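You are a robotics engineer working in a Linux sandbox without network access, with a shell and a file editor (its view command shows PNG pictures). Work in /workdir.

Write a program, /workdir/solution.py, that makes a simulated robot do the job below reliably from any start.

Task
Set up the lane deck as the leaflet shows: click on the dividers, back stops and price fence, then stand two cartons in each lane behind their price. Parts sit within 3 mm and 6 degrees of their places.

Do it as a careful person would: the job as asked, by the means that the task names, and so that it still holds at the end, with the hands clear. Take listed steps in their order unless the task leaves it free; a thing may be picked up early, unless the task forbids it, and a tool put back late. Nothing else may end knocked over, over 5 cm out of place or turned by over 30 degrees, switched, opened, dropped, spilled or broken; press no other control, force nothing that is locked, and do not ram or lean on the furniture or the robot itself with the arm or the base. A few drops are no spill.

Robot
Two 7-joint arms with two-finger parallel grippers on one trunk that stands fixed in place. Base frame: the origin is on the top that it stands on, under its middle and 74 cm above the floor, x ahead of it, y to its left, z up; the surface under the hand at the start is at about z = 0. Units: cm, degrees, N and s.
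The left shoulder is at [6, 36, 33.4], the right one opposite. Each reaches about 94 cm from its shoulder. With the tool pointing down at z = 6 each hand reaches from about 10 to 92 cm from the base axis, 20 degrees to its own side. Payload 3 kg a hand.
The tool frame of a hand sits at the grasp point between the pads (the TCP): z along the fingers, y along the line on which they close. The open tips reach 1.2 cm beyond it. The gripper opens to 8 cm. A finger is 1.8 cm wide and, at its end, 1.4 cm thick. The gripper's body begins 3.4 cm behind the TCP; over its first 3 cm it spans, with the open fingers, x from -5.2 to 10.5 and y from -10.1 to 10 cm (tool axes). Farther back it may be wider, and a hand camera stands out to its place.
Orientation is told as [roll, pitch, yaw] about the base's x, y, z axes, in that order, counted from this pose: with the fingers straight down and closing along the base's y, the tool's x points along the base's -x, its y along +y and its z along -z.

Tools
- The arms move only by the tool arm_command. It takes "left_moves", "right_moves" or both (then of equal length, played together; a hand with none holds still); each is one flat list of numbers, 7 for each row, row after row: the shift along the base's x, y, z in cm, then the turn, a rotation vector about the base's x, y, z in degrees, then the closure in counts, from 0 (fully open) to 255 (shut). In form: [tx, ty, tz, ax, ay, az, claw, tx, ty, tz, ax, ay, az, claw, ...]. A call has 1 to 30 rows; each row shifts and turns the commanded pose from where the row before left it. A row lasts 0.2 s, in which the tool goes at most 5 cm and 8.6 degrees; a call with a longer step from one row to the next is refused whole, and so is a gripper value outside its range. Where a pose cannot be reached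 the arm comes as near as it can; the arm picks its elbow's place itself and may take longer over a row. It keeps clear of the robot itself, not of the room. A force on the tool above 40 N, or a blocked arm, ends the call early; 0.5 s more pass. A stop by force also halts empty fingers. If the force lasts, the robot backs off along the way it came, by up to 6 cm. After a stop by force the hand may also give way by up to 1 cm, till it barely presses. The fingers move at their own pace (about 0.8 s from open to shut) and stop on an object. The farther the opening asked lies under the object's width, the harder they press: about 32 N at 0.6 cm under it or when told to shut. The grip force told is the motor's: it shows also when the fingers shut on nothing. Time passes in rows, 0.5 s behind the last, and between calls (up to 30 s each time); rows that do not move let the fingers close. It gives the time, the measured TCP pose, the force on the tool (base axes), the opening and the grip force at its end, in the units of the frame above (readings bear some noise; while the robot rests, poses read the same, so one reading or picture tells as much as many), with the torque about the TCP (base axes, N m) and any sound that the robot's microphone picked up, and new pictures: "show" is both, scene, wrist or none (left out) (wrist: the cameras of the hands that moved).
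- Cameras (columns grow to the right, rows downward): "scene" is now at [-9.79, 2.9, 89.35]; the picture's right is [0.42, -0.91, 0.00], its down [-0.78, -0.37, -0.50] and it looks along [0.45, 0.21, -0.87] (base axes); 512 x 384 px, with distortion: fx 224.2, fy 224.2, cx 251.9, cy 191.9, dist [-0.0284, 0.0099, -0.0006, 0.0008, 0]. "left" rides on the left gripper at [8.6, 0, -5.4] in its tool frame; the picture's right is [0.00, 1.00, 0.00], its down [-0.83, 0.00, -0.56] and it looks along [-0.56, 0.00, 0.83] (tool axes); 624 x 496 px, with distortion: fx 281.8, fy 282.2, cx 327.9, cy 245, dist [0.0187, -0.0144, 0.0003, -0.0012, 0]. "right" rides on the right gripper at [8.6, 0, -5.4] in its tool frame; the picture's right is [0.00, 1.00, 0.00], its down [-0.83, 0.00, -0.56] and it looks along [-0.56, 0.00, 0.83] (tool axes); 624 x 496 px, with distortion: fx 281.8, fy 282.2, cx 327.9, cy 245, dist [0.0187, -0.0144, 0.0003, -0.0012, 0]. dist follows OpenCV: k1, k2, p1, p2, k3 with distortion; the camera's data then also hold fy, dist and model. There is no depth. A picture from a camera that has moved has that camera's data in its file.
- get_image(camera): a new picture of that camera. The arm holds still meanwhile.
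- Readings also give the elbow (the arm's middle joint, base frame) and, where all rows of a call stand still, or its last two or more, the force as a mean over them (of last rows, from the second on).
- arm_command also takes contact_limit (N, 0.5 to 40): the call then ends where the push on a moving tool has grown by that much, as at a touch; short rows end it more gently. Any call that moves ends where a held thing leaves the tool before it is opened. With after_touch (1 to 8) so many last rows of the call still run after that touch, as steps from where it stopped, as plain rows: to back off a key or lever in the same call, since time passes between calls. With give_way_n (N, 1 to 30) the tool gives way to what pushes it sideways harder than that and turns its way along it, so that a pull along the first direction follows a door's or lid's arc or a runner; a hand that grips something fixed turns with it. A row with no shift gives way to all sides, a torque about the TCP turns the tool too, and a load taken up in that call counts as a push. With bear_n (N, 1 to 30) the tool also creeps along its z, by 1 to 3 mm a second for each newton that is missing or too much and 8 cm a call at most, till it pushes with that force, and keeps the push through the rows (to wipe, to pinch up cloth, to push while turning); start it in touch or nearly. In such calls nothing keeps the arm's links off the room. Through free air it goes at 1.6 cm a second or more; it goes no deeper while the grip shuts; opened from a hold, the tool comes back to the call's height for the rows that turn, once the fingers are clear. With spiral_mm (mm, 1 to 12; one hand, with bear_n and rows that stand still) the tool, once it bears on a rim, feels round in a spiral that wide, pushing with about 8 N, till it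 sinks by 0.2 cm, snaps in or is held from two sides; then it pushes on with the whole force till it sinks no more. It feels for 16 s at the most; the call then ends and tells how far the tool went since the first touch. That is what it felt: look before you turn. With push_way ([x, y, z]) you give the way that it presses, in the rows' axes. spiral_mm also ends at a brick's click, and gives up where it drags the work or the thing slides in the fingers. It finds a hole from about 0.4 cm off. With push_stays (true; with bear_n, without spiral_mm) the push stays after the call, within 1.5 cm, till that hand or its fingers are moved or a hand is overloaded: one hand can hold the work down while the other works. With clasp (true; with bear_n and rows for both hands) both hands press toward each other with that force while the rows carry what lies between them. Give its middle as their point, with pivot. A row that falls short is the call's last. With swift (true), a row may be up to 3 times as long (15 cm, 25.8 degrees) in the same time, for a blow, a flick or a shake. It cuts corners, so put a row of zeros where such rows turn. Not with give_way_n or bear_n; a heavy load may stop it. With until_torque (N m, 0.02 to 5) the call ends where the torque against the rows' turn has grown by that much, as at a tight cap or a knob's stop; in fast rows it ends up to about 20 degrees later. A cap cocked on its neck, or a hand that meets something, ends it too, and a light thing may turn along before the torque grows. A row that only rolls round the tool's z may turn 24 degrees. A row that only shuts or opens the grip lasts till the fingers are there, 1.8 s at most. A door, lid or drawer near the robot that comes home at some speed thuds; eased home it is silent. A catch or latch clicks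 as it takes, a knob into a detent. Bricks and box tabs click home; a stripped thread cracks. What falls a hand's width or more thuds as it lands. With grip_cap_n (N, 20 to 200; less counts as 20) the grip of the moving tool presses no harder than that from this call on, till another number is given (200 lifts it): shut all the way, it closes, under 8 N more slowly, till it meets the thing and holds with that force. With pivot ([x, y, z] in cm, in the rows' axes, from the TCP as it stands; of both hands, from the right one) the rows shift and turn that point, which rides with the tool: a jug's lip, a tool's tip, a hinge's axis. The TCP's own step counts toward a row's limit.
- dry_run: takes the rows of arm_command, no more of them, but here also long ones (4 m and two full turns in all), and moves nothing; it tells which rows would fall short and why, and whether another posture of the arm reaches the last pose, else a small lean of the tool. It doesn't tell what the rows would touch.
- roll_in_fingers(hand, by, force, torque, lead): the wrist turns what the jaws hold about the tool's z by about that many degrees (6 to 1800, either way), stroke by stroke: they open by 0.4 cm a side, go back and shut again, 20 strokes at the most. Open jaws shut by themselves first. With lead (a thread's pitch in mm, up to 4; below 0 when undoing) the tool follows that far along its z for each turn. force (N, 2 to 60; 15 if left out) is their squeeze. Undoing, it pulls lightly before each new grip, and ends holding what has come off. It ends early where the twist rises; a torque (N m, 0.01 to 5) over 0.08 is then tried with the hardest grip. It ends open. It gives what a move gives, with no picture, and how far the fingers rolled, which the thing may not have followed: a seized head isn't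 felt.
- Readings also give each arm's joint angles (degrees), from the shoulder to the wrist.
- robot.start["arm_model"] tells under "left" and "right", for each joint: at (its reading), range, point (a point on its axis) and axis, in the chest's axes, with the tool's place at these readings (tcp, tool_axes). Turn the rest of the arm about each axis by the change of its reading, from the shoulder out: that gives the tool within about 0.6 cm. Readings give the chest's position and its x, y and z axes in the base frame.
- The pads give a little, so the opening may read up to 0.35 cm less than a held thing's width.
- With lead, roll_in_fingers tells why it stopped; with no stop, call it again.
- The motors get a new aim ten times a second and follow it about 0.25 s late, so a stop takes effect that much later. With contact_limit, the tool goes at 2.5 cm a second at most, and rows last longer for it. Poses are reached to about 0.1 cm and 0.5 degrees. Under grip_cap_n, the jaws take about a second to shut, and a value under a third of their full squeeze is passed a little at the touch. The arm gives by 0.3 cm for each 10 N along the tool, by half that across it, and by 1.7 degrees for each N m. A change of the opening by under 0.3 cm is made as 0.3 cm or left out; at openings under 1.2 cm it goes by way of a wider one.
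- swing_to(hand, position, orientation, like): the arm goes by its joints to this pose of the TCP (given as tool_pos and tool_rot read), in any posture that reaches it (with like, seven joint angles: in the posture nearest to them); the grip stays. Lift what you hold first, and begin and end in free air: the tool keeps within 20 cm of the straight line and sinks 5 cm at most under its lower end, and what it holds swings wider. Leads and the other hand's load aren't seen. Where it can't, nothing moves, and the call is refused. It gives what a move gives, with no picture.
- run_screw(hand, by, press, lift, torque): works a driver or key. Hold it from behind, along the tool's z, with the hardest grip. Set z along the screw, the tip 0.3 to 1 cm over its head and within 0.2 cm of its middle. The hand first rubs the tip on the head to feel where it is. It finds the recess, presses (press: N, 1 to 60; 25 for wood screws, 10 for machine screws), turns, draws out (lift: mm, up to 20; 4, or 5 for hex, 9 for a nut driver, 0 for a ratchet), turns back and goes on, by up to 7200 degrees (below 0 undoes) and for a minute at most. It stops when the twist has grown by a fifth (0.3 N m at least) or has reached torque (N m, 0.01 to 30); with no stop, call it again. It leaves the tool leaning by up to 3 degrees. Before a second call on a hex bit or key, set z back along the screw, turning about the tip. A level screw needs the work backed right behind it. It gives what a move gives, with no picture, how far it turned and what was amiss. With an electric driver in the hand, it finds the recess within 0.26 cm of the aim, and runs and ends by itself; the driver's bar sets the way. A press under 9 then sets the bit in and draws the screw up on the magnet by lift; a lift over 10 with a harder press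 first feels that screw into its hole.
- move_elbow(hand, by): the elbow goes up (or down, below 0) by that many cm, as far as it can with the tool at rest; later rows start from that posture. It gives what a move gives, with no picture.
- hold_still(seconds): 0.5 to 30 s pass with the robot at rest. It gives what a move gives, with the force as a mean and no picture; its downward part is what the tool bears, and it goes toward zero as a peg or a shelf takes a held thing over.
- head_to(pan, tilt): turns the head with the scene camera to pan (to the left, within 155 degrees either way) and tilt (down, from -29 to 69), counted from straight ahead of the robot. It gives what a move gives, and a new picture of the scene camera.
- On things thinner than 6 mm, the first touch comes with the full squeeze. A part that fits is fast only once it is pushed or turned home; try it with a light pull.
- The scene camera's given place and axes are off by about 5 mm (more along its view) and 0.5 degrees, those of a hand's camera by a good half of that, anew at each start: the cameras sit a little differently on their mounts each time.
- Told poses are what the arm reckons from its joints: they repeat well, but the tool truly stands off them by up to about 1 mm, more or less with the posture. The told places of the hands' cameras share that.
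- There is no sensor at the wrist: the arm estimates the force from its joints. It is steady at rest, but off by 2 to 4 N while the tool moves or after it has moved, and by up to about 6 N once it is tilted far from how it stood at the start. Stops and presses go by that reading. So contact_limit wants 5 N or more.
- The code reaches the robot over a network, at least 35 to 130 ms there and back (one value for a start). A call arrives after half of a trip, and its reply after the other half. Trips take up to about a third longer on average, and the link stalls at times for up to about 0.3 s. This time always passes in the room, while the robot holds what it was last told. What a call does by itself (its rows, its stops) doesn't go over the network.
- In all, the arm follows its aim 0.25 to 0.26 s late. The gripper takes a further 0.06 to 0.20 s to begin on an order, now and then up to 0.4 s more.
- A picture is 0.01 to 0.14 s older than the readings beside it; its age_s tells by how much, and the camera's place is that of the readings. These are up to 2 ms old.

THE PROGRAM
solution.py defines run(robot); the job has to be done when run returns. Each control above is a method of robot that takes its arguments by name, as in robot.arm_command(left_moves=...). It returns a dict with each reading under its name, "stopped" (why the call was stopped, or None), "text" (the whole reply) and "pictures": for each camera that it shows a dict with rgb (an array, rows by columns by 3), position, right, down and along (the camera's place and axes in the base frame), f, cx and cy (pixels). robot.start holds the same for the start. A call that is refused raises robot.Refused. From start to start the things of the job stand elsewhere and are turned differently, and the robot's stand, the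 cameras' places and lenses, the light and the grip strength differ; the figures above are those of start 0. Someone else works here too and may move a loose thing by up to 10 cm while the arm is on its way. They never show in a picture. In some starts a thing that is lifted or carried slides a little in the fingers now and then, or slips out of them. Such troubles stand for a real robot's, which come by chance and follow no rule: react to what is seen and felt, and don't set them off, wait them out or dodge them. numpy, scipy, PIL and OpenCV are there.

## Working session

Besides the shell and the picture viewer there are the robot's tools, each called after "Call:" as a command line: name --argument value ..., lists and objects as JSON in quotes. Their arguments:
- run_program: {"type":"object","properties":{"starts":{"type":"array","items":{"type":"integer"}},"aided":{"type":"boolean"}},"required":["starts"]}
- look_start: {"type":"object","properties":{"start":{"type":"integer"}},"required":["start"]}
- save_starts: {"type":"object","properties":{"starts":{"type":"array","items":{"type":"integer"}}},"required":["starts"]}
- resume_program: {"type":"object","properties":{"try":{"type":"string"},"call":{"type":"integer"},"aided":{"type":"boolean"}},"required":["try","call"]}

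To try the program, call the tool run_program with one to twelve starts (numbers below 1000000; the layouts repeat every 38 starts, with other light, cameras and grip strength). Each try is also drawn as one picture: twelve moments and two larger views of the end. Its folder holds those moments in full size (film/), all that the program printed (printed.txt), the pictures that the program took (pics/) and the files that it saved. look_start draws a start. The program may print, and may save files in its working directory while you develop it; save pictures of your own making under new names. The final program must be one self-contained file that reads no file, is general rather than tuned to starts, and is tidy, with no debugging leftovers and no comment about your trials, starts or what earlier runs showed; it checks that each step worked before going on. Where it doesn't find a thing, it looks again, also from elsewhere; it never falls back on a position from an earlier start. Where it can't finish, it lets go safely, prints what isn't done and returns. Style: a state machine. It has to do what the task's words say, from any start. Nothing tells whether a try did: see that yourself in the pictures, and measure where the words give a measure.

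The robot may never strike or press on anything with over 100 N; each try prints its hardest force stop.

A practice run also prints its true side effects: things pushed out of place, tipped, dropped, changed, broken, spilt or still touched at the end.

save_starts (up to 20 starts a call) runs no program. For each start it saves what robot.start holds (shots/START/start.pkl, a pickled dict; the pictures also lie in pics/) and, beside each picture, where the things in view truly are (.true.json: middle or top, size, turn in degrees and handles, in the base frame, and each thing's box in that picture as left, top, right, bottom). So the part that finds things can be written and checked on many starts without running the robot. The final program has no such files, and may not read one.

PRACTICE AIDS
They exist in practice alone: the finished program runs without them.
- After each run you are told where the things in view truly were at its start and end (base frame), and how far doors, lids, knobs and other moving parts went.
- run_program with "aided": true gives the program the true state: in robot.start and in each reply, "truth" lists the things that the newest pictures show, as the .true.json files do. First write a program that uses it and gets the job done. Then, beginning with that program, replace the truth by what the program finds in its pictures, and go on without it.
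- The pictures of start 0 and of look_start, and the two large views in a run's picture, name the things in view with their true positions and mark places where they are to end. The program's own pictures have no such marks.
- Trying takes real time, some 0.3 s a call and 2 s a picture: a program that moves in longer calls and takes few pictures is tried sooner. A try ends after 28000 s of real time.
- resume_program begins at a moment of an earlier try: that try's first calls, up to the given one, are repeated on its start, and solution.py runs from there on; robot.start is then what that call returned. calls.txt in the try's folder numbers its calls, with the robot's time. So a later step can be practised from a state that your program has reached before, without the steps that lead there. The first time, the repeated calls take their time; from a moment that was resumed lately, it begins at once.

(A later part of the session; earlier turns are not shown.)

Call:
run_program --starts '[84,85,100,97,94,78]' --aided true

```text
start 84: the program ran to its end; ended at 884 s after 639 calls; force stops 0; side effects: none; picture: runs/034_start84/film.png
truly, at the start (base frame, cm): rose soap carton middle [44.7, 4.6, 4.3], turned -93.0 degrees; rose soap carton middle [43.6, -4.4, 4.3], turned -97.0 degrees; air freshener carton middle [21.7, 6.1, 3.9], turned -85.0 degrees; air freshener carton middle [24.7, -7.0, 3.9], turned -73.0 degrees; flush block carton middle [51.1, 7.4, 3.5], turned -103.0 degrees; flush block carton middle [54.3, -7.2, 3.5], turned -93.0 degrees; moth ball carton middle [35.3, 6.2, 3.7], turned -85.0 degrees; moth ball carton middle [32.4, -1.6, 3.7], turned -73.0 degrees; lane divider middle [27.2, 69.9, 2.0], turned -73.0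 degrees; lane divider middle [32.0, 63.3, 2.0], turned -83.0 degrees; lane divider middle [31.5, 57.1, 2.0], turned -92.0 degrees; lane divider middle [27.5, 53.7, 2.0], turned -89.0 degrees; back stop middle [42.8, 69.7, 2.8], turned -70.0 degrees; back stop middle [56.0, 46.6, 2.8], turned -81.0 degrees; back stop middle [53.3, 70.5, 2.8], turned -91.0 degrees; back stop middle [62.9, 48.6, 2.8], turned -84.0 degrees
truly, at the end (base frame, cm): rose soap carton middle [31.4, 42.6, 5.7], turned -90.0 degrees; rose soap carton middle [28.2, 42.6, 5.7], turned -90.0 degrees; air freshener carton middle [32.0, 34.8, 5.3], turned -90.0 degrees; air freshener carton middle [28.5, 34.9, 5.3], turned -90.0 degrees; flush block carton middle [32.5, 27.2, 4.9], turned -90.0 degrees; flush block carton middle [28.5, 27.2, 4.9], turned -90.0 degrees; moth ball carton middle [31.5, 19.5, 5.1], turned -90.0 degrees; moth ball carton middle [28.4, 19.5, 5.1], turned -90.0 degrees; lane divider middle [33.4, 46.4, 3.4], turned -90.0 degrees; lane divider middle [33.4, 23.3, 3.4], turned -90.0 degrees; lane divider middle [33.4, 15.6, 3.4], turned -90.0 degrees; lane divider middle [33.4, 31.0, 3.4], turned -90.0 degrees; lane divider middle [33.4, 38.7, 3.4], turned -90.0 degrees; back stop middle [35.9, 27.2, 4.2], turned -90.0 degrees; back stop middle [34.7, 19.5, 4.2], turned -91.0 degrees; back stop middle [35.1, 34.9, 4.2], turned -90.0 degrees
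price fence: its way is barred | price fence: its way is barred | the lane deck is set up cpu 197

start 85: the program ran to its end; ended at 1066 s after 913 calls; force stops 0; side effects: none; picture: runs/034_start85/film.png
truly, at the start (base frame, cm): rose soap carton middle [47.0, 14.7, 4.3], turned -91.0 degrees; rose soap carton middle [39.6, -5.2, 4.3], turned 22.0 degrees; air freshener carton middle [20.7, 6.4, 3.9], turned -74.0 degrees; air freshener carton middle [15.1, -4.6, 3.9], turned -80.0 degrees; flush block carton middle [46.2, 5.6, 3.5], turned -113.0 degrees; flush block carton middle [39.5, 6.5, 3.5], turned -89.0 degrees; moth ball carton middle [32.1, 7.5, 3.7], turned -101.0 degrees; moth ball carton middle [33.0, 0.9, 3.7], turned 1.0 degrees; lane divider middle [26.2, 70.9, 2.0], turned -91.0 degrees; lane divider middle [28.4, 66.4, 2.0], turned -94.0 degrees; lane divider middle [31.0, 62.3, 2.0], turned -93.0 degrees; lane divider middle [29.7, 57.1, 2.0], turned -87.0 degrees; lane divider middle [30.3, 52.3, 2.0], turned -93.0 degrees; back stop middle [40.4, 64.4, 2.8], turned -93.0 degrees; back stop middle [42.1, 56.8, 2.8], turned -107.0 degrees; back stop middle [62.5, 59.9, 2.8], turned -68.0 degrees
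truly, at the end (base frame, cm): rose soap carton middle [47.0, 14.7, 4.3], turned -91.0 degrees; rose soap carton middle [39.6, -5.2, 4.3], turned 22.0 degrees; air freshener carton middle [20.7, 6.4, 3.9], turned -74.0 degrees; air freshener carton middle [15.1, -4.6, 3.9], turned -80.0 degrees; flush block carton middle [46.2, 5.6, 3.5], turned -113.0 degrees; flush block carton middle [39.5, 6.5, 3.5], turned -89.0 degrees; moth ball carton middle [32.1, 7.5, 3.7], turned -101.0 degrees; moth ball carton middle [33.0, 0.9, 3.7], turned 1.0 degrees; lane divider middle [33.4, 31.0, 3.4], turned -90.0 degrees; lane divider middle [33.4, 46.4, 3.4], turned -89.0 degrees; lane divider middle [33.4, 38.7, 3.4], turned -90.0 degrees; lane divider middle [33.4, 15.6, 3.4], turned -90.0 degrees; lane divider middle [33.4, 23.3, 3.4], turned -90.0 degrees; back stop middle [35.9, 27.2, 4.2], turned -90.0 degrees; back stop middle [34.7, 19.5, 4.2], turned -90.0 degrees; back stop middle [34.3, 42.6, 4.2], turned -90.0 degrees
| price fence: it had to be pushed into the open | no way to set the price fence | no way to set the price fence | no way to set the price fence | no way to set the price fence | not done: price fence, rear flush block carton, rear moth ball carton, rear air freshener carton, rear rose soap carton, front flush block carton, front moth ball carton, front air freshener carton, front rose soap carton cpu 346

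start 100: the program ran to its end; ended at 1028 s after 656 calls; force stops 0; side effects: none; picture: runs/034_start100/film.png
truly, at the start (base frame, cm): rose soap carton middle [36.5, -29.3, 4.3], turned -77.0 degrees; rose soap carton middle [39.2, -41.4, 4.3], turned -90.0 degrees; air freshener carton middle [23.5, -31.4, 3.9], turned -123.0 degrees; air freshener carton middle [20.8, -41.9, 3.9], turned -98.0 degrees; flush block carton middle [43.3, -31.8, 3.5], turned -90.0 degrees; flush block carton middle [51.6, -40.4, 3.5], turned -99.0 degrees; moth ball carton middle [29.4, -28.6, 3.7], turned -90.0 degrees; moth ball carton middle [30.2, -40.7, 3.7], turned -23.0 degrees; lane divider middle [25.3, 37.5, 2.0], turned -74.0 degrees; lane divider middle [27.6, 31.4, 2.0], turned -83.0 degrees; lane divider middle [21.6, 26.3, 2.0], turned -85.0 degrees; lane divider middle [26.2, 22.0, 2.0], turned -87.0 degrees; lane divider middle [14.8, 17.6, 2.0], turned -95.0 degrees; back stop middle [35.7, 36.7, 2.8], turned -90.0 degrees; back stop middle [38.1, 23.1, 2.8], turned -93.0 degrees; back stop middle [47.6, 32.3, 2.8], turned -112.0 degrees
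truly, at the end (base frame, cm): rose soap carton middle [26.3, 7.6, 5.7], turned -90.0 degrees; rose soap carton middle [23.2, 7.7, 5.7], turned -90.0 degrees; air freshener carton middle [27.0, -0.2, 5.3], turned -90.0 degrees; air freshener carton middle [23.5, -0.1, 5.3], turned 90.0 degrees; flush block carton middle [27.4, -7.8, 4.9], turned -90.0 degrees; flush block carton middle [23.6, -7.9, 4.9], turned -91.0 degrees; moth ball carton middle [26.5, -15.5, 5.1], turned -91.0 degrees; moth ball carton middle [23.2, -15.6, 5.1], turned -90.0 degrees; lane divider middle [28.4, 11.4, 3.4], turned -90.0 degrees; lane divider middle [28.4, -19.4, 3.4], turned -90.0 degrees; lane divider middle [28.4, 3.7, 3.4], turned -90.0 degrees; lane divider middle [28.4, -11.7, 3.4], turned -90.0 degrees; lane divider middle [28.4, -4.0, 3.4], turned 90.0 degrees; back stop middle [29.3, 7.6, 4.2], turned -91.0 degrees; back stop middle [30.1, -0.2, 4.2], turned -90.0 degrees; price fence middle [20.8, -4.0, 3.1], turned -90.0 degrees
divider: its way is barred | divider: it slipped from the fingers | divider: the hand did not get there | the lane deck is set up cpu 184

start 97: the program ran to its end; ended at 780 s after 479 calls; force stops 0; side effects: none; picture: runs/034_start97/film.png
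truly, at the start (base frame, cm): rose soap carton middle [39.0, -14.4, 4.3], turned -103.0 degrees; rose soap carton middle [38.3, -27.4, 4.3], turned -101.0 degrees; air freshener carton middle [10.6, -6.8, 3.9], turned -90.0 degrees; air freshener carton middle [15.2, -22.8, 3.9], turned -115.0 degrees; flush block carton middle [47.8, -19.2, 3.5], turned -105.0 degrees; flush block carton middle [56.3, -16.7, 3.5], turned -122.0 degrees; moth ball carton middle [29.7, -21.7, 3.7], turned -102.0 degrees; moth ball carton middle [29.6, -33.2, 3.7], turned -124.0 degrees; lane divider middle [25.2, 46.9, 2.0], turned -77.0 degrees; lane divider middle [24.2, 41.2, 2.0], turned -97.0 degrees; lane divider middle [26.5, 37.1, 2.0], turned -88.0 degrees; lane divider middle [27.0, 31.4, 2.0], turned -90.0 degrees; lane divider middle [26.5, 27.7, 2.0], turned -92.0 degrees; back stop middle [36.5, 44.1, 2.8], turned -70.0 degrees; back stop middle [37.5, 35.7, 2.8], turned -70.0 degrees; back stop middle [43.2, 39.9, 2.8], turned -84.0 degrees
truly, at the end (base frame, cm): rose soap carton middle [26.3, 17.5, 5.7], turned -90.0 degrees; rose soap carton middle [23.2, 17.5, 5.7], turned -90.0 degrees; air freshener carton middle [26.9, 9.8, 5.3], turned -90.0 degrees; air freshener carton middle [23.4, 9.8, 5.3], turned 91.0 degrees; flush block carton middle [27.6, 2.2, 4.9], turned -90.0 degrees; flush block carton middle [23.6, 2.1, 4.9], turned 90.0 degrees; moth ball carton middle [26.7, -5.6, 5.1], turned -90.0 degrees; moth ball carton middle [23.2, -5.6, 5.1], turned -90.0 degrees; lane divider middle [28.4, -9.4, 3.4], turned 90.0 degrees; lane divider middle [28.4, 21.4, 3.4], turned -90.0 degrees; lane divider middle [28.4, 13.7, 3.4], turned -90.0 degrees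; lane divider middle [28.4, 6.0, 3.4], turned -90.0 degrees; lane divider middle [28.4, -1.7, 3.4], turned -90.0 degrees; back stop middle [30.1, 9.9, 4.2], turned -90.0 degrees; back stop middle [29.7, -5.5, 4.2], turned -90.0 degrees; back stop middle [30.9, 2.2, 4.2], turned -90.0 degrees
the lane deck is set up cpu 144

start 94: the program ran to its end; ended at 787 s after 515 calls; force stops 0; side effects: none; picture: runs/034_start94/film.png
truly, at the start (base frame, cm): rose soap carton middle [36.1, -8.1, 4.3], turned -153.0 degrees; rose soap carton middle [34.7, -15.1, 4.3], turned -94.0 degrees; air freshener carton middle [16.5, -8.5, 3.9], turned -49.0 degrees; air freshener carton middle [9.3, -19.8, 3.9], turned -96.0 degrees; flush block carton middle [43.6, -8.3, 3.5], turned -95.0 degrees; flush block carton middle [44.1, -19.9, 3.5], turned -99.0 degrees; moth ball carton middle [26.8, -7.6, 3.7], turned -91.0 degrees; moth ball carton middle [27.5, -19.1, 3.7], turned -87.0 degrees; lane divider middle [27.4, 56.2, 2.0], turned -85.0 degrees; lane divider middle [24.4, 52.0, 2.0], turned -86.0 degrees; lane divider middle [25.1, 46.1, 2.0], turned -88.0 degrees; lane divider middle [28.6, 42.2, 2.0], turned -87.0 degrees; lane divider middle [26.3, 38.1, 2.0], turned -87.0 degrees; back stop middle [38.4, 55.9, 2.8], turned -74.0 degrees; back stop middle [38.1, 42.8, 2.8], turned -83.0 degrees; back stop middle [49.1, 53.2, 2.8], turned -101.0 degrees
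truly, at the end (base frame, cm): rose soap carton middle [26.3, 27.7, 5.7], turned -89.0 degrees; rose soap carton middle [23.0, 27.5, 5.7], turned -90.0 degrees; air freshener carton middle [26.9, 20.0, 5.3], turned -90.0 degrees; air freshener carton middle [23.6, 19.9, 5.3], turned -90.0 degrees; flush block carton middle [27.6, 12.2, 4.9], turned -90.0 degrees; flush block carton middle [23.6, 12.2, 4.9], turned -90.0 degrees; moth ball carton middle [26.6, 4.4, 5.1], turned -90.0 degrees; moth ball carton middle [23.4, 4.4, 5.1], turned -90.0 degrees; lane divider middle [28.4, 0.6, 3.4], turned -90.0 degrees; lane divider middle [28.4, 8.3, 3.4], turned -90.0 degrees; lane divider middle [28.4, 31.4, 3.4], turned -90.0 degrees; lane divider middle [28.4, 16.0, 3.4], turned -90.0 degrees; lane divider middle [28.4, 23.7, 3.4], turned -90.0 degrees; back stop middle [30.1, 19.9, 4.2], turned -90.0 degrees; back stop middle [30.9, 12.2, 4.2], turned -90.0 degrees; back stop middle [29.7, 4.5, 4.2], turned -90.0 degrees
air freshener carton: it slipped from the fingers | the lane deck is set up cpu 144

start 78: the program ran to its end; ended at 940 s after 571 calls; force stops 0; side effects: none; picture: runs/034_start78/film.png
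truly, at the start (base frame, cm): rose soap carton middle [42.5, -28.1, 4.3], turned -101.0 degrees; rose soap carton middle [41.7, -39.0, 4.3], turned -74.0 degrees; air freshener carton middle [13.3, -18.4, 3.9], turned 135.0 degrees; air freshener carton middle [20.4, -27.4, 3.9], turned -86.0 degrees; flush block carton middle [49.4, -22.0, 3.5], turned -87.0 degrees; flush block carton middle [60.9, -35.9, 3.5], turned -69.0 degrees; moth ball carton middle [36.3, -27.9, 3.7], turned -79.0 degrees; moth ball carton middle [34.0, -36.2, 3.7], turned 143.0 degrees; lane divider middle [24.6, 39.1, 2.0], turned -97.0 degrees; lane divider middle [28.6, 33.2, 2.0], turned -73.0 degrees; lane divider middle [33.3, 27.3, 2.0], turned -87.0 degrees; lane divider middle [33.9, 21.7, 2.0], turned -92.0 degrees; lane divider middle [28.1, 16.9, 2.0], turned -93.0 degrees; back stop middle [55.9, 20.9, 2.8], turned -114.0 degrees; back stop middle [45.2, 22.0, 2.8], turned -90.0 degrees; back stop middle [48.1, 31.9, 2.8], turned -72.0 degrees
truly, at the end (base frame, cm): rose soap carton middle [31.3, 7.6, 5.7], turned -90.0 degrees; rose soap carton middle [28.2, 7.6, 5.7], turned -90.0 degrees; air freshener carton middle [32.0, 0.0, 5.3], turned 90.0 degrees; air freshener carton middle [28.5, -0.1, 5.3], turned -90.0 degrees; flush block carton middle [32.5, -7.9, 4.9], turned -89.0 degrees; flush block carton middle [28.6, -7.8, 4.9], turned -90.0 degrees; moth ball carton middle [28.4, -15.5, 5.1], turned 90.0 degrees; moth ball carton middle [31.6, -15.5, 5.1], turned 89.0 degrees; lane divider middle [33.4, 11.4, 3.4], turned -90.0 degrees; lane divider middle [33.4, 3.7, 3.4], turned -90.0 degrees; lane divider middle [33.4, -4.0, 3.4], turned -90.0 degrees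; lane divider middle [33.4, -19.4, 3.4], turned -90.0 degrees; lane divider middle [33.4, -11.7, 3.4], turned -90.0 degrees; back stop middle [35.9, -7.9, 4.2], turned -90.0 degrees; back stop middle [34.7, -15.5, 4.2], turned -90.0 degrees; back stop middle [35.1, -0.2, 4.2], turned -90.0 degrees
price fence: it slipped from the fingers | moth ball carton: it slipped from the fingers | flush block carton: it is not where it was seen | the lane deck is set up cpu 193
```

```bash
cd /workdir && grep -n -E "PRINT|PLAN|^STATE (push|search|dead)" runs/034_start85/notes.txt | sed -n 9,80p | cut -c1-260; ls runs/034_start85
```

```text
317:  PLAN Move left back stop [62.42 59.9   2.8 ] -> back stop 1 [34.22 42.59  1.4 ] grip [-1.1  0.   5. ] 0.4 z [ 0.   -0.5  -0.87] cost 4.9 cpu 0.6
423:  PLAN Move left price fence [47.54 36.32  1.7 ] -> None [45.32 37.05  0.  ] grip [ -0.65 -10.     3.9 ] 0.3 z [ 0.  0. -1.] cost 20.9 cpu 46.3
449:  PLAN Move right price fence [45.32 37.05  1.7 ] -> price fence [25.73 31.04  1.4 ] grip [-0.65 -3.6   3.4 ] 0.3 z [ 0.    0.26 -0.97] cost 12.9 cpu 2.4
467:PRINT price fence: its way is barred
469:  PLAN Handover right price fence [31.16 32.64 13.75] -> None [ 44.19 -11.9   18.31] grip [-0.65 -3.6   3.46] 0.3 z [-0.    0.26 -0.97] cost 5.6 cpu 0.8
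489:  PLAN Move left price fence [ 43.8  -11.99  19.74] -> None [48.32 43.05  0.  ] grip [-0.65 10.01  2.9 ] 0.3 z [ 0.   -0.5  -0.87] cost 3.9 cpu 1.1
562:  PLAN Push left price fence [48.32 43.05  1.7 ] -> None [46.32 43.05  0.  ] grip [2.   0.   1.55] 8.0 z [ 0.  0. -1.] cost 2.6 cpu 49.5
571:STATE push 
575:PRINT price fence: it had to be pushed into the open
576:STATE search_near 
661:  PLAN Push left price fence [46.21 43.04  1.7 ] -> None [44.71 43.04 -0.  ] grip [ 2.1  -0.01  1.55] 8.0 z [-0.  0. -1.] cost 3.4 cpu 47.6
670:STATE push 
674:PRINT price fence: it had to be pushed into the open
675:STATE search_near 
761:STATE dead_end 
762:PRINT no way to set the price fence
763:STATE search_table 
859:STATE dead_end 
860:PRINT no way to set the price fence
861:STATE search_table 
949:STATE dead_end 
950:PRINT no way to set the price fence
951:STATE search_table 
1040:STATE dead_end 
1041:PRINT no way to set the price fence
1045:PRINT not done: price fence, rear flush block carton, rear moth ball carton, rear air freshener carton, rear rose soap carton, front flush block carton, front moth ball carton, front air freshener carton, front rose soap carton
calls.txt
film
film.png
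log.pkl
notes.txt
pics
printed.txt
solution.py
states.pkl
```

View /workdir/runs/034_start85/film.png

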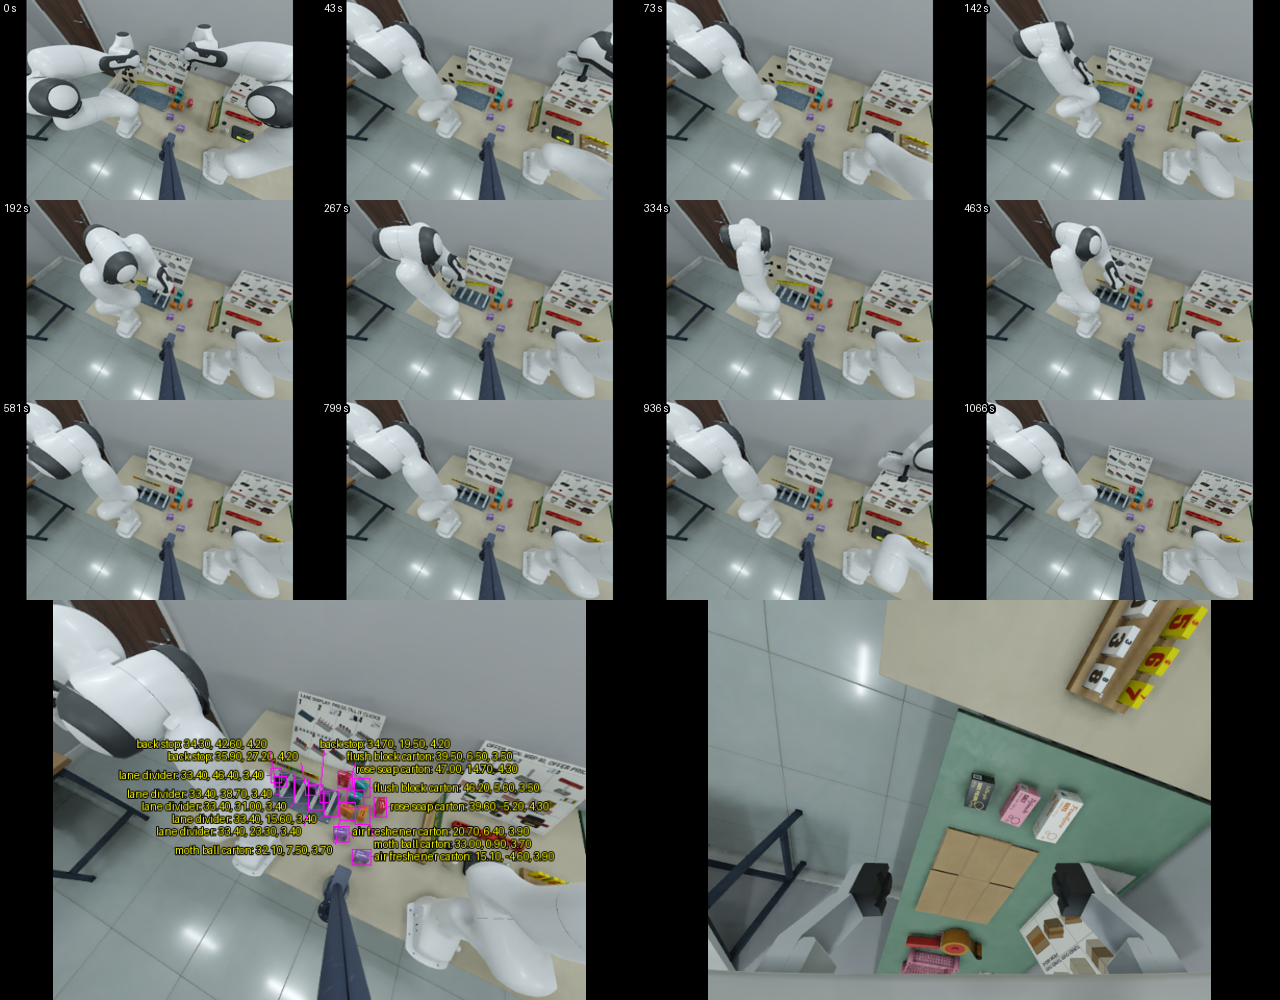

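```bash
cd /workdir && sed -n '335,520p' runs/034_start85/notes.txt | cut -c1-330 | awk '!/dry_run/ || (++n%8==1)'
```

```text
  #225 arm_c left rows=4 t=367.1 [33.17, 42.53, 6.64] [0.0, 30.1, 89.6] F [2.1, 0.5, 3.5] w 0.35 e 64.51 q [-7, 3, -15, 164, 52, 37, 19]
  #226 arm_c left rows=3 t=368.3 [33.22, 42.59, 6.47] [-0.1, 30.2, 89.5] F [0.0, -0.6, 10.7] w 0.35 e 64.41 q [-7, 4, -15, 164, 53, 37, 18]
  #227 arm_c left rows=2 t=369.3 [33.22, 42.6, 6.46] [-0.1, 30.3, 89.5] F [-0.9, -1.3, 15.4] w 0.35 e 64.41 q [-7, 4, -15, 164, 53, 37, 18]
  #228 arm_c left rows=2 t=370.3 [33.15, 42.57, 6.35] [-0.1, 30.1, 89.5] F [-1.3, -3.3, 21.1] w 0.35 e 64.42 q [-7, 4, -14, 164, 54, 37, 18] HEARD snap
  #229 arm_c left rows=1 t=371.1 [33.15, 42.56, 6.35] [-0.1, 30.0, 89.6] F [2.1, 0.4, 1.7] w 0.35 e 64.42 q [-7, 4, -14, 164, 53, 37, 18]
STATE release 
  #230 arm_c left rows=1 t=372.1 [33.15, 42.56, 6.34] [0.0, 30.0, 89.6] F [2.5, 0.6, 1.1] w 1.45 e 64.42 q [-7, 4, -14, 164, 53, 37, 18]
  #231 arm_c left rows=4 t=373.4 [33.13, 42.57, 11.32] [0.0, 30.0, 89.7] F [2.5, 0.3, -1.0] w 1.45 e 65.9 q [-9, -9, -16, 168, 39, 41, 31]
STATE choose 10
STATE inspect 
  #233 arm_c left rows=12 t=376.7 [36.94, 40.03, 22.53] [0.0, 24.9, 0.0] F [2.0, -0.2, -0.6] w 8.0 e 65.99 q [-1, -17, -5, 151, -4, 70, -3]
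  #234 picture 42 left
  #236 arm_c left rows=3 t=378.4 [32.99, 31.12, 23.03] [0.0, 14.9, 0.2] F [1.5, 0.6, 1.3] w 8.0 e 64.5 q [9, -33, 0, 164, 3, 63, 8]
  #237 picture 43 left
  #239 arm_c left rows=3 t=380.0 [36.9, 21.98, 22.46] [0.1, 25.0, 0.1] F [2.2, 1.5, 0.2] w 8.0 e 66.01 q [15, -13, 6, 148, 10, 69, 14]
  #240 picture 44 left
   agree update rose soap carton [39.5  -5.14  4.25] 0.98 0.98 
   agree update rose soap carton [46.87 14.71  4.25] 0.89 1.97 
   agree update air freshener carton [15.11 -4.6   3.9 ] 0.96 0.33 
   agree update air freshener carton [20.65  6.47  3.9 ] 0.95 1.73 
   agree update flush block carton [46.18  5.71  3.5 ] 0.85 1.27 
   agree update flush block carton [39.42  6.6   3.5 ] 0.80 2.41 
   agree update moth ball carton [33.01  0.91  3.7 ] 0.93 0.93 
   agree update moth ball carton [32.02  7.54  3.7 ] 0.92 2.36 
   agree update back stop [34.22 42.59  4.2 ] 0.74 2.19 at place
   agree update back stop [35.02 34.89  4.2 ] 0.61 2.22 at place
   agree update back stop [35.83 27.19  4.2 ] 0.65 2.25 at place
   agree update back stop [34.63 19.49  4.2 ] 0.65 2.15 at place
   agree update price fence [47.56 36.31  1.7 ] 0.99 2.43 
   agree update divider [33.33 23.34  3.4 ] 0.95 2.62 at place
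   agree update divider [33.33 31.04  3.4 ] 0.96 2.60 at place
   agree update divider [33.33 15.64  3.4 ] 0.94 2.46 at place
   agree update divider [33.32 46.44  3.4 ] 0.96 2.46 at place
   agree update divider [33.32 38.74  3.4 ] 0.96 2.63 at place
STATE choose 11
  #242 arm_c left rows=22 t=390.2 [12.07, 89.99, 39.43] [0.0, 0.0, 69.8] F [0.6, -2.5, 0.6] w 8.0 e 65.31 q [-32, -5, -50, 113, -4, 70, -11]
  #243 swing left rows=0 t=392.4 [12.12, 89.97, 39.44] [0.0, -0.1, 69.8] F [1.5, 0.6, 0.7] w 8.0 e 65.41 q [-78, -3, -5, 113, 0, 70, -14]
  #244 dry_run right hand would fall short: row 23, 24, 25, 26, 27, 28, 29, 30 (row 23: the arm would meet the other arm; short by 0.7 cm and 1.0 degrees; another posture of the arm reaches the last pose)
  #256 dry_run right hand would fall short: row 27, 28, 29, 30 (row 27: the arm would meet the other arm; short by 2.1 cm and 2.0 degrees; no clear posture reaches the last pose from here; it does with the tool turned by [0.0, 15.0, 0.0] degrees about the base axes)
  #266 dry_run right hand would fall short: row 24, 25, 26, 27, 28, 29, 30 (row 24: the arm would meet the other arm; short by 3.7 cm and 8.0 degrees; no clear posture reaches the last pose from here; it does with the tool turned by [0.0, 15.0, 0.0] degrees about the base axes)
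  #275 dry_run right hand would fall short: row 24, 25, 26, 27, 28, 29, 30 (row 24: the arm would meet the other arm; short by 2.3 cm and 2.0 degrees; another posture of the arm reaches the last pose)
  #284 dry_run right hand would fall short: row 24, 25, 26, 27, 28, 29, 30 (row 24: the arm would meet the other arm; short by 4.0 cm and 9.0 degrees; another posture of the arm reaches the last pose)
  #293 dry_run right hand would fall short: row 27, 28, 29, 30 (row 27: the arm would meet the other arm; short by 0.9 cm and 1.0 degrees; no clear posture reaches the last pose from here; it does with the tool turned by [21.0, 21.0, 0.0] degrees about the base axes)
  #302 dry_run right hand would fall short: row 28, 29, 30 (row 28: the arm would meet the other arm; short by 3.7 cm and 4.0 degrees; no clear posture reaches the last pose from here; it does with the tool turned by [0.0, 15.0, 4.0] degrees about the base axes)
  PLAN Move left price fence [47.54 36.32  1.7 ] -> None [45.32 37.05  0.  ] grip [ -0.65 -10.     3.9 ] 0.3 z [ 0.  0. -1.] cost 20.9 cpu 46.3
STATE approach 
  #307 arm_c left rows=19 t=445.2 [49.93, 36.32, 19.2] [0.1, 15.3, 0.1] F [0.7, 0.4, 2.4] w 8.0 e 64.71 q [-39, 2, 38, 137, -2, 57, 1]
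  #308 picture 45 left
  #310 arm_c left rows=16 t=449.3 [45.33, 46.08, 8.97] [0.0, 0.2, 105.7] F [1.2, 0.0, 2.4] w 2.0 e 63.6 q [-47, 9, 30, 155, -13, 18, 100]
  #311 picture 46 left
   agree approach price fence [47.57 36.33  1.7 ] 0.99 0.51 
  #312 arm_c left rows=3 t=451.0 [45.54, 46.18, 6.89] [0.0, 0.2, 105.6] F [0.0, -0.8, 2.8] w 2.0 e 62.49 q [-44, 13, 25, 153, -20, 16, 106]
  #313 arm_c left rows=6 t=452.8 [45.56, 46.19, 3.95] [-0.1, 0.3, 105.6] F [0.8, -0.3, 1.3] w 2.0 e 60.9 q [-32, 18, 13, 152, -21, 11, 106]
STATE grip 
  #314 arm_c left rows=1 t=453.8 [45.55, 46.18, 3.95] [-0.1, 0.2, 105.6] F [1.0, -0.1, 1.4] w 0.24 e 60.9 q [-32, 18, 13, 152, -21, 11, 106]
STATE carry 
  #315 arm_c left rows=30 t=460.7 [44.77, 28.39, 13.87] [-0.1, 0.2, -75.2] F [0.5, 0.7, -0.7] w 0.24 e 65.4 q [-14, -4, 25, 157, 3, 26, -66]
  #316 arm_c left rows=7 t=462.7 [44.66, 27.05, 5.71] [-0.1, 0.3, -89.5] F [1.1, -0.6, 0.5] w 0.24 e 62.11 q [-13, 14, 21, 154, -23, 13, -59]
STATE aim 
  #317 picture 47 left
  AIM price fence slide [ 0.05 -0.09  0.    0.02  0.02 -0.12] deck [0. 0. 0. 0. 0. 0.]
STATE stand 
  #318 arm_c left rows=1 t=464.3 [44.69, 26.95, 5.71] [-0.1, 0.2, -90.0] F [0.3, -0.9, -0.1] w 0.24 e 62.11 q [-13, 14, 21, 154, -23, 13, -60]
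  #319 arm_c left rows=2 t=465.3 [44.72, 26.99, 5.18] [-0.1, 0.2, -90.0] F [-0.3, -0.5, 1.6] w 0.24 e 61.82 q [-12, 15, 19, 154, -25, 12, -59]
  #320 arm_c left rows=5 t=466.9 [44.76, 26.99, 3.96] [-0.1, 0.2, -90.0] F [-0.2, -0.1, 4.2] w 0.24 e 61.01 q [-9, 18, 16, 153, -28, 11, -56]
STATE release 
  #321 arm_c left rows=1 t=467.9 [44.73, 27.01, 3.83] [-0.1, 0.2, -90.1] F [0.7, 0.5, 1.4] w 1.44 e 61.01 q [-9, 18, 16, 153, -28, 11, -56]
  #322 arm_c left rows=4 t=469.2 [44.73, 27.0, 8.81] [-0.1, 0.1, -90.0] F [0.2, -1.0, -0.7] w 1.44 e 63.7 q [-18, 8, 29, 156, -13, 18, -68]
STATE choose 12
  #324 arm_c left rows=23 t=476.5 [11.98, 90.0, 39.43] [-0.1, -0.1, 70.0] F [0.0, -0.5, 0.7] w 7.98 e 65.4 q [-77, -3, -7, 113, 0, 70, -13]
  PLAN Move right price fence [45.32 37.05  1.7 ] -> price fence [25.73 31.04  1.4 ] grip [-0.65 -3.6   3.4 ] 0.3 z [ 0.    0.26 -0.97] cost 12.9 cpu 2.4
STATE approach 
  #327 arm_c right rows=30 t=484.5 [40.38, 5.92, 26.5] [16.6, 11.7, -9.2] F [-0.2, 0.6, 1.5] w 8.0 e 64.5 q [-52, -8, 98, 129, 37, 48, 32]
  #328 arm_c right rows=10 t=487.1 [47.71, 30.85, 18.14] [20.9, 14.1, 5.6] F [0.2, 0.0, 1.6] w 8.0 e 44.01 q [-101, -60, 135, 63, 67, 74, 26]
  #329 move_ right rows=0 t=488.3 [47.73, 30.81, 18.12] [20.8, 14.1, 5.5] F [0.0, 1.3, 2.2] w 8.0 e 45.68 q [-110, -55, 152, 64, 52, 67, 29]
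  #330 picture 48 right
  #332 arm_c right rows=14 t=492.0 [44.62, 33.41, 8.45] [0.3, -14.8, 90.2] F [-1.8, 0.9, 1.2] w 1.98 e 40.99 q [-96, -65, 142, 68, 54, 51, -56]
  #333 move_ right rows=0 t=493.1 [44.65, 33.38, 8.43] [0.2, -14.7, 90.1] F [-0.3, 1.7, 1.1] w 1.98 e 42.5 q [-104, -60, 156, 69, 40, 46, -51]
  #334 picture 49 right
   agree approach price fence [45.32 37.12  1.7 ] 0.99 0.82 
  #335 arm_c right rows=3 t=495.1 [44.63, 33.52, 6.41] [0.3, -14.8, 90.1] F [-1.3, 1.1, 2.2] w 1.98 e 40.81 q [-102, -64, 153, 67, 44, 46, -52]
  #336 arm_c right rows=6 t=496.9 [44.64, 33.53, 3.34] [0.3, -14.7, 90.1] F [0.7, 1.1, 2.3] w 1.98 e 37.41 q [-97, -71, 143, 64, 57, 49, -56]
STATE grip 
  #337 arm_c right rows=1 t=497.9 [44.67, 33.52, 3.46] [0.2, -14.8, 90.1] F [0.5, 1.9, 3.8] w 0.25 e 37.5 q [-97, -71, 143, 64, 57, 49, -56]
STATE carry 
  #338 arm_c right rows=16 t=501.7 [30.58, 29.13, 12.54] [0.3, -14.7, 90.1] F [-0.5, 0.7, -0.4] w 0.25 e 53.58 q [-91, -38, 158, 102, 35, 32, -45]
    TEXT right hand out of reach, approached as far as the arm can: row 12 (row 12: the arm would meet the other arm; short by 1.1 cm and 0.0 degrees) | right joints allow a turn about the tool's z of: [0.0, -160.0]
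  #339 arm_c right rows=3 t=503.4 [30.51, 29.05, 15.52] [0.3, -14.7, 90.1] F [0.0, 0.8, -0.1] w 0.25 e 55.11 q [-91, -34, 158, 103, 32, 34, -43]
PRINT price fence: its way is barred
STATE reroute 13
  PLAN Handover right price fence [31.16 32.64 13.75] -> None [ 44.19 -11.9   18.31] grip [-0.65 -3.6   3.46] 0.3 z [-0.    0.26 -0.97] cost 5.6 cpu 0.8
STATE carry 
  #341 arm_c right rows=19 t=508.9 [40.39, -13.33, 21.19] [0.1, -22.1, 30.6] F [0.2, 0.9, -0.2] w 0.25 e 64.4 q [-105, 23, 128, 162, -57, 18, 44]
STATE aim 
  #342 picture 50 right
  AIM price fence slide [ 0.01  0.12  0.09 -0.07 -0.25 -0.14] deck [0. 0. 0. 0. 0. 0.]
STATE take_over 
  #345 arm_c left rows=30 t=516.8 [51.47, -6.77, 27.28] [-0.1, -22.5, -149.6] F [1.9, 2.2, 1.2] w 1.98 e 59.5 q [11, 24, 30, 99, 10, 68, -114]
  #346 picture 51 left
  #347 arm_c left rows=3 t=519.9 [51.53, -6.64, 25.18] [0.1, -22.5, -149.4] F [2.3, 0.0, 2.4] w 1.98 e 59.1 q [11, 25, 30, 101, 10, 66, -114]
  #348 arm_c left rows=6 t=521.7 [51.85, -6.44, 22.16] [0.1, -22.5, -149.4] F [3.1, 0.4, 3.8] w 1.98 e 58.1 q [12, 27, 30, 102, 9, 62, -115]
  #349 arm_c left rows=1 t=522.7 [51.85, -6.44, 22.17] [0.1, -22.5, -149.4] F [3.1, 0.4, 3.9] w 0.27 e 58.1 q [12, 27, 30, 102, 9, 62, -115]
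  #350 arm_c right rows=1 t=524.0 [40.38, -13.26, 21.2] [0.0, -22.1, 30.4] F [0.9, -0.2, 0.9] w 1.45 e 64.48 q [-105, 23, 128, 162, -57, 18, 44]
  #351 arm_c right rows=4 t=525.4 [39.86, -13.66, 26.2] [0.0, -22.1, 30.4] F [-0.2, 0.4, 0.5] w 1.45 e 62.09 q [-106, 36, 132, 162, -53, 32, 40]
  #353 arm_c right rows=8 t=527.7 [48.04, -28.01, 43.46] [0.1, 0.2, 0.1] F [-0.8, 0.8, 1.4] w 7.99 e 61.68 q [-109, 38, 133, 127, -27, 83, 35]
  #354 move_ right rows=0 t=529.4 [48.06, -27.97, 43.4] [-0.1, 0.2, 0.2] F [-0.8, 0.5, 0.7] w 7.99 e 65.29 q [-148, 25, 162, 128, -8, 76, 18]
  #355 swing right rows=0 t=535.3 [48.1, -27.98, 43.4] [-0.3, 0.2, 0.2] F [-2.1, -0.4, 0.6] w 7.99 e 65.71 q [10, -24, 1, 128, 0, 76, 11]
  #357 arm_c right rows=20 t=540.2 [11.95, -89.96, 39.37] [0.3, 0.3, -70.0] F [0.0, 1.4, 1.1] w 7.99 e 65.3 q [-24, -6, -58, 112, -5, 71, -10]
  #358 swing right rows=0 t=542.7 [11.98, -89.94, 39.39] [0.2, 0.2, -69.9] F [-0.2, 1.7, 1.1] w 7.99 e 65.4 q [-68, -3, -15, 113, -1, 70, -13]
STATE reroute 14
  PLAN Move left price fence [ 43.8  -11.99  19.74] -> None [48.32 43.05  0.  ] grip [-0.65 10.01  2.9 ] 0.3 z [ 0.   -0.5  -0.87] cost 3.9 cpu 1.1
STATE carry 
  #360 arm_c left rows=30 t=551.4 [47.62, 53.11, 26.81] [0.1, -29.7, -89.9] F [1.8, -0.1, -0.4] w 0.27 e 65.4 q [-26, -3, -5, 132, 26, 70, -135]
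  #361 arm_c left rows=11 t=554.4 [47.72, 52.98, 4.64] [0.1, -29.7, -90.0] F [1.2, 0.6, 0.4] w 0.27 e 58.8 q [-29, 24, 0, 133, 38, 44, -152]
STATE aim 
  #362 picture 52 left
  AIM price fence slide [-0.08 -0.01 -0.34  0.01 -0.82 -0.01] deck [0. 0. 0. 0. 0. 0.]
STATE stand 
  #363 arm_c left rows=1 t=556.0 [47.71, 52.96, 4.63] [-0.2, -29.1, -89.9] F [1.1, 0.1, 0.3] w 0.27 e 58.91 q [-28, 24, 0, 134, 38, 44, -151]
  #364 arm_c left rows=2 t=557.0 [47.65, 52.95, 3.93] [-0.2, -29.1, -89.8] F [1.6, 0.6, 1.2] w 0.27 e 58.48 q [-28, 25, 0, 133, 38, 43, -152]
  #365 arm_c left rows=5 t=558.5 [47.64, 52.96, 2.72] [0.1, -29.6, -90.0] F [2.7, 1.3, 2.2] w 0.27 e 57.8 q [-29, 27, 1, 133, 40, 43, -153]
STATE release 
  #366 arm_c left rows=1 t=559.5 [47.65, 52.92, 2.61] [-0.2, -29.2, -89.9] F [2.7, 0.4, 0.8] w 1.37 e 57.69 q [-29, 27, 0, 133, 39, 42, -153]
  #367 arm_c left rows=4 t=560.9 [47.66, 52.95, 7.69] [-0.1, -29.0, -89.9] F [2.1, 1.7, -1.0] w 1.37 e 60.52 q [-28, 19, -1, 135, 36, 47, -149]
STATE choose 15
  #369 arm_c left rows=22 t=569.3 [12.03, 89.94, 39.3] [0.1, 0.1, 70.3] F [0.4, -2.0, 2.0] w 8.0 e 65.4 q [-68, -3, -15, 113, -1, 70, -13]
  #370 swing left rows=0 t=570.4 [12.07, 89.91, 39.31] [0.2, 0.0, 70.0] F [0.5, -2.0, 1.9] w 8.0 e 65.42 q [-68, -3, -15, 113, -1, 70, -13]
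  #377 dry_run right hand would fall short: row 28, 29, 30 (row 28: the arm would meet the robot's body; short by 0.6 cm and 0.0 degrees; no clear posture reaches the last pose from here; it does with the tool turned by [-11.0, 11.0, 0.0] degrees about the base axes)
  #386 dry_run right hand would fall short: row 25, 26, 27, 28, 29, 30 (row 25: the arm would meet the other arm; short by 6.2 cm and 14.0 degrees; another posture of the arm reaches the last pose)
```

```bash
cd /workdir && n=$(grep -n "PLAN.*fence" runs/034_start84/notes.txt | head -1 | cut -d: -f1); sed -n "$((n-3)),$((n+130))p" runs/034_start84/notes.txt | cut -c1-330 | awk '!/dry_run/ || (++n%8==1)'
```

```text
  #274 dry_run right hand would fall short: row 27, 28, 29, 30 (row 27: the arm would meet the other arm; short by 1.7 cm and 14.0 degrees; no clear posture reaches the last pose from here; it does with the tool turned by [21.0, 20.0, -5.0] degrees about the base axes)
  PLAN Move right price fence [47.94 30.94  1.7 ] -> price fence [25.75 31.08  1.4 ] grip [-0.65 -3.6   3.4 ] 0.3 z [ 0.   -0.26 -0.97] cost 15.6 cpu 26.7
STATE approach 
  #279 arm_c right rows=30 t=406.4 [37.24, 5.64, 27.88] [0.1, -3.8, -13.3] F [-0.5, 0.3, 3.0] w 7.99 e 59.79 q [-37, -35, 84, 127, 37, 60, 40]
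  #280 arm_c right rows=10 t=409.0 [44.05, 30.93, 18.94] [0.0, -4.7, 0.0] F [-1.0, 1.7, 1.1] w 7.99 e 43.6 q [-88, -63, 124, 64, 46, 72, 43]
  #281 move_ right rows=0 t=410.4 [44.06, 30.96, 18.98] [0.0, -4.7, 0.0] F [-1.0, 1.5, 1.7] w 7.99 e 46.91 q [-100, -53, 150, 66, 21, 64, 52]
  #282 picture 45 right
  #284 arm_c right rows=13 t=413.8 [49.49, 34.28, 8.43] [-0.1, -14.7, 75.9] F [-1.7, 0.0, 2.3] w 2.02 e 37.2 q [-103, -72, 142, 54, 50, 53, -37]
  #285 move_ right rows=0 t=414.8 [49.48, 34.28, 8.41] [-0.2, -14.7, 75.9] F [-3.0, -0.1, 1.4] w 2.02 e 38.01 q [-106, -69, 150, 55, 41, 50, -35]
  #286 picture 46 right
   agree approach price fence [47.9  31.05  1.7 ] 0.98 0.58 
  #287 arm_c right rows=3 t=416.4 [49.51, 34.35, 6.43] [-0.1, -14.7, 75.9] F [-1.2, -0.2, 0.4] w 2.02 e 36.2 q [-105, -73, 147, 53, 45, 50, -36]
  #288 arm_c right rows=7 t=418.4 [49.39, 34.36, 3.38] [-0.1, -14.7, 75.9] F [-0.9, 0.9, 2.7] w 2.02 e 33.4 q [-104, -79, 141, 49, 54, 51, -37]
STATE grip 
  #289 arm_c right rows=1 t=419.3 [49.39, 34.36, 3.39] [-0.1, -14.7, 76.0] F [-1.1, 0.9, 2.6] w 0.25 e 33.4 q [-104, -79, 141, 49, 54, 51, -37]
STATE carry 
  #290 arm_c right rows=30 t=424.9 [32.62, 29.69, 12.42] [0.3, -14.6, -150.0] F [-0.6, 2.3, 0.8] w 0.25 e 45.9 q [-94, -55, 149, 70, 34, 76, -159]
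    TEXT right hand out of reach, approached as far as the arm can: row 24 (row 24: the arm would meet the other arm; short by 1.0 cm and 7.0 degrees) | right joints allow a turn about the tool's z of: [0.0, -50.0]
  #291 arm_c right rows=3 t=426.7 [32.63, 29.64, 15.43] [0.3, -14.6, -150.1] F [1.0, 0.4, 1.3] w 0.25 e 46.79 q [-92, -53, 145, 70, 36, 80, -160]
PRINT price fence: its way is barred
STATE reroute 12
  PLAN Move right price fence [36.06 30.86 13.75] -> None [45.35 31.04  0.  ] grip [-0.64 -3.58  3.39] 0.3 z [-0.   -0.25 -0.97] cost 3.7 cpu 0.4
STATE carry 
  #293 arm_c right rows=19 t=431.9 [46.04, 34.65, 5.09] [-0.6, -14.5, 90.2] F [-0.6, 0.3, -0.1] w 0.25 e 35.29 q [-95, -77, 132, 57, 66, 56, -55]
  #294 move_ right rows=0 t=433.2 [46.08, 34.61, 5.14] [-0.6, -14.6, 90.2] F [-0.1, 0.3, 1.2] w 0.25 e 38.0 q [-106, -69, 154, 59, 41, 47, -50]
STATE aim 
  #295 picture 47 right
  AIM price fence slide [ 0.01  0.11  0.    0.03  0.02 -0.03] deck [0. 0. 0. 0. 0. 0.]
STATE stand 
  #296 arm_c right rows=1 t=434.7 [46.09, 34.57, 5.21] [-0.6, -14.6, 90.2] F [-0.2, 0.6, 1.0] w 0.25 e 38.0 q [-106, -69, 154, 59, 41, 47, -50]
  #297 arm_c right rows=2 t=435.7 [46.2, 34.58, 4.63] [-0.6, -14.6, 90.2] F [-0.2, -0.3, 0.5] w 0.25 e 37.2 q [-104, -70, 151, 58, 46, 48, -51]
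  #298 arm_c right rows=5 t=437.2 [46.02, 34.66, 3.41] [-0.5, -14.7, 90.2] F [-3.3, 0.6, 8.2] w 0.27 e 35.51 q [-100, -75, 142, 56, 55, 51, -53]
STATE release 
  #299 arm_c right rows=1 t=438.2 [46.04, 34.64, 3.27] [-0.5, -14.7, 90.2] F [-1.3, 1.4, 2.2] w 1.46 e 35.4 q [-100, -75, 143, 56, 55, 51, -53]
  #300 arm_c right rows=4 t=439.5 [46.02, 34.72, 8.29] [-0.5, -14.7, 90.2] F [-0.6, -0.6, 1.5] w 1.46 e 38.59 q [-98, -69, 140, 60, 55, 54, -53]
STATE choose 13
  #302 arm_c right rows=20 t=446.8 [48.15, -27.97, 43.56] [-0.3, -0.1, 0.2] F [-0.9, 1.1, 1.5] w 7.99 e 61.4 q [-51, -39, 48, 126, 28, 83, -14]
  #303 move_ right rows=0 t=448.4 [48.16, -28.05, 43.45] [-0.4, 0.0, 0.3] F [0.3, 2.2, 1.4] w 7.99 e 65.3 q [-13, -25, 20, 128, 8, 76, 3]
  #304 swing right rows=0 t=449.9 [48.11, -28.02, 43.42] [-0.5, 0.0, 0.3] F [-0.2, 1.6, 0.8] w 7.99 e 65.71 q [10, -24, 1, 128, 0, 76, 10]
  #310 dry_run right hand would fall short: row 28, 29, 30 (row 28: the arm would meet the other arm; short by 0.4 cm and 4.0 degrees; no clear posture reaches the last pose from here; it does with the tool turned by [0.0, 15.0, 0.0] degrees about the base axes)
  #318 dry_run right hand would fall short: row 27 (row 27: the arm would meet the other arm; short by 0.3 cm and 3.0 degrees; another posture of the arm reaches the last pose)
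  #326 dry_run right hand would fall short: row 27, 28, 29, 30 (row 27: the arm would meet the other arm; short by 1.3 cm and 11.0 degrees; no clear posture reaches the last pose from here; it does with the tool turned by [0.0, 15.0, 0.0] degrees about the base axes)
  #334 dry_run right hand would fall short: row 27, 28, 29, 30 (row 27: the arm would meet the other arm; short by 2.3 cm and 19.0 degrees; no clear posture reaches the last pose from here; it does with the tool turned by [0.0, 15.0, 0.0] degrees about the base axes)
  #342 dry_run right hand would fall short: row 27, 28, 29, 30 (row 27: the arm would meet the other arm; short by 1.3 cm and 11.0 degrees; no clear posture reaches the last pose from here; it does with the tool turned by [0.0, 15.0, 0.0] degrees about the base axes)
  #350 dry_run right hand would fall short: row 28, 29, 30 (row 28: the arm would meet the robot's body; short by 1.1 cm and 6.0 degrees; no clear posture reaches the last pose from here; it does with the tool turned by [0.0, 14.0, 4.0] degrees about the base axes)
  #361 dry_run right hand would fall short: row 20, 21, 22, 23 (row 20: the arm would meet the other arm; short by 3.8 cm and 4.0 degrees; no clear posture reaches the last pose from here; it does with the tool turned by [0.0, 15.0, 0.0] degrees about the base axes)
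  #371 dry_run right hand would fall short: row 20, 21, 22, 23 (row 20: the arm would meet the other arm; short by 3.7 cm and 4.0 degrees; no clear posture reaches the last pose from here; it does with the tool turned by [0.0, 15.0, 0.0] degrees about the base axes)
  #381 dry_run right hand would fall short: row 20, 21, 22, 23 (row 20: the arm would meet the other arm; short by 3.2 cm and 4.0 degrees; no clear posture reaches the last pose from here; it does with the tool turned by [0.0, 15.0, 0.0] degrees about the base axes)
  #392 dry_run right hand would fall short: row 20, 21, 22, 23 (row 20: the arm would meet the robot's body; short by 2.0 cm and 2.0 degrees; no clear posture reaches the last pose from here; it does with the tool turned by [0.0, 14.0, 4.0] degrees about the base axes)
  #400 dry_run right hand would fall short: row 28 (row 28: the arm would meet the other arm; short by 1.0 cm and 4.0 degrees; another posture of the arm reaches the last pose)
```

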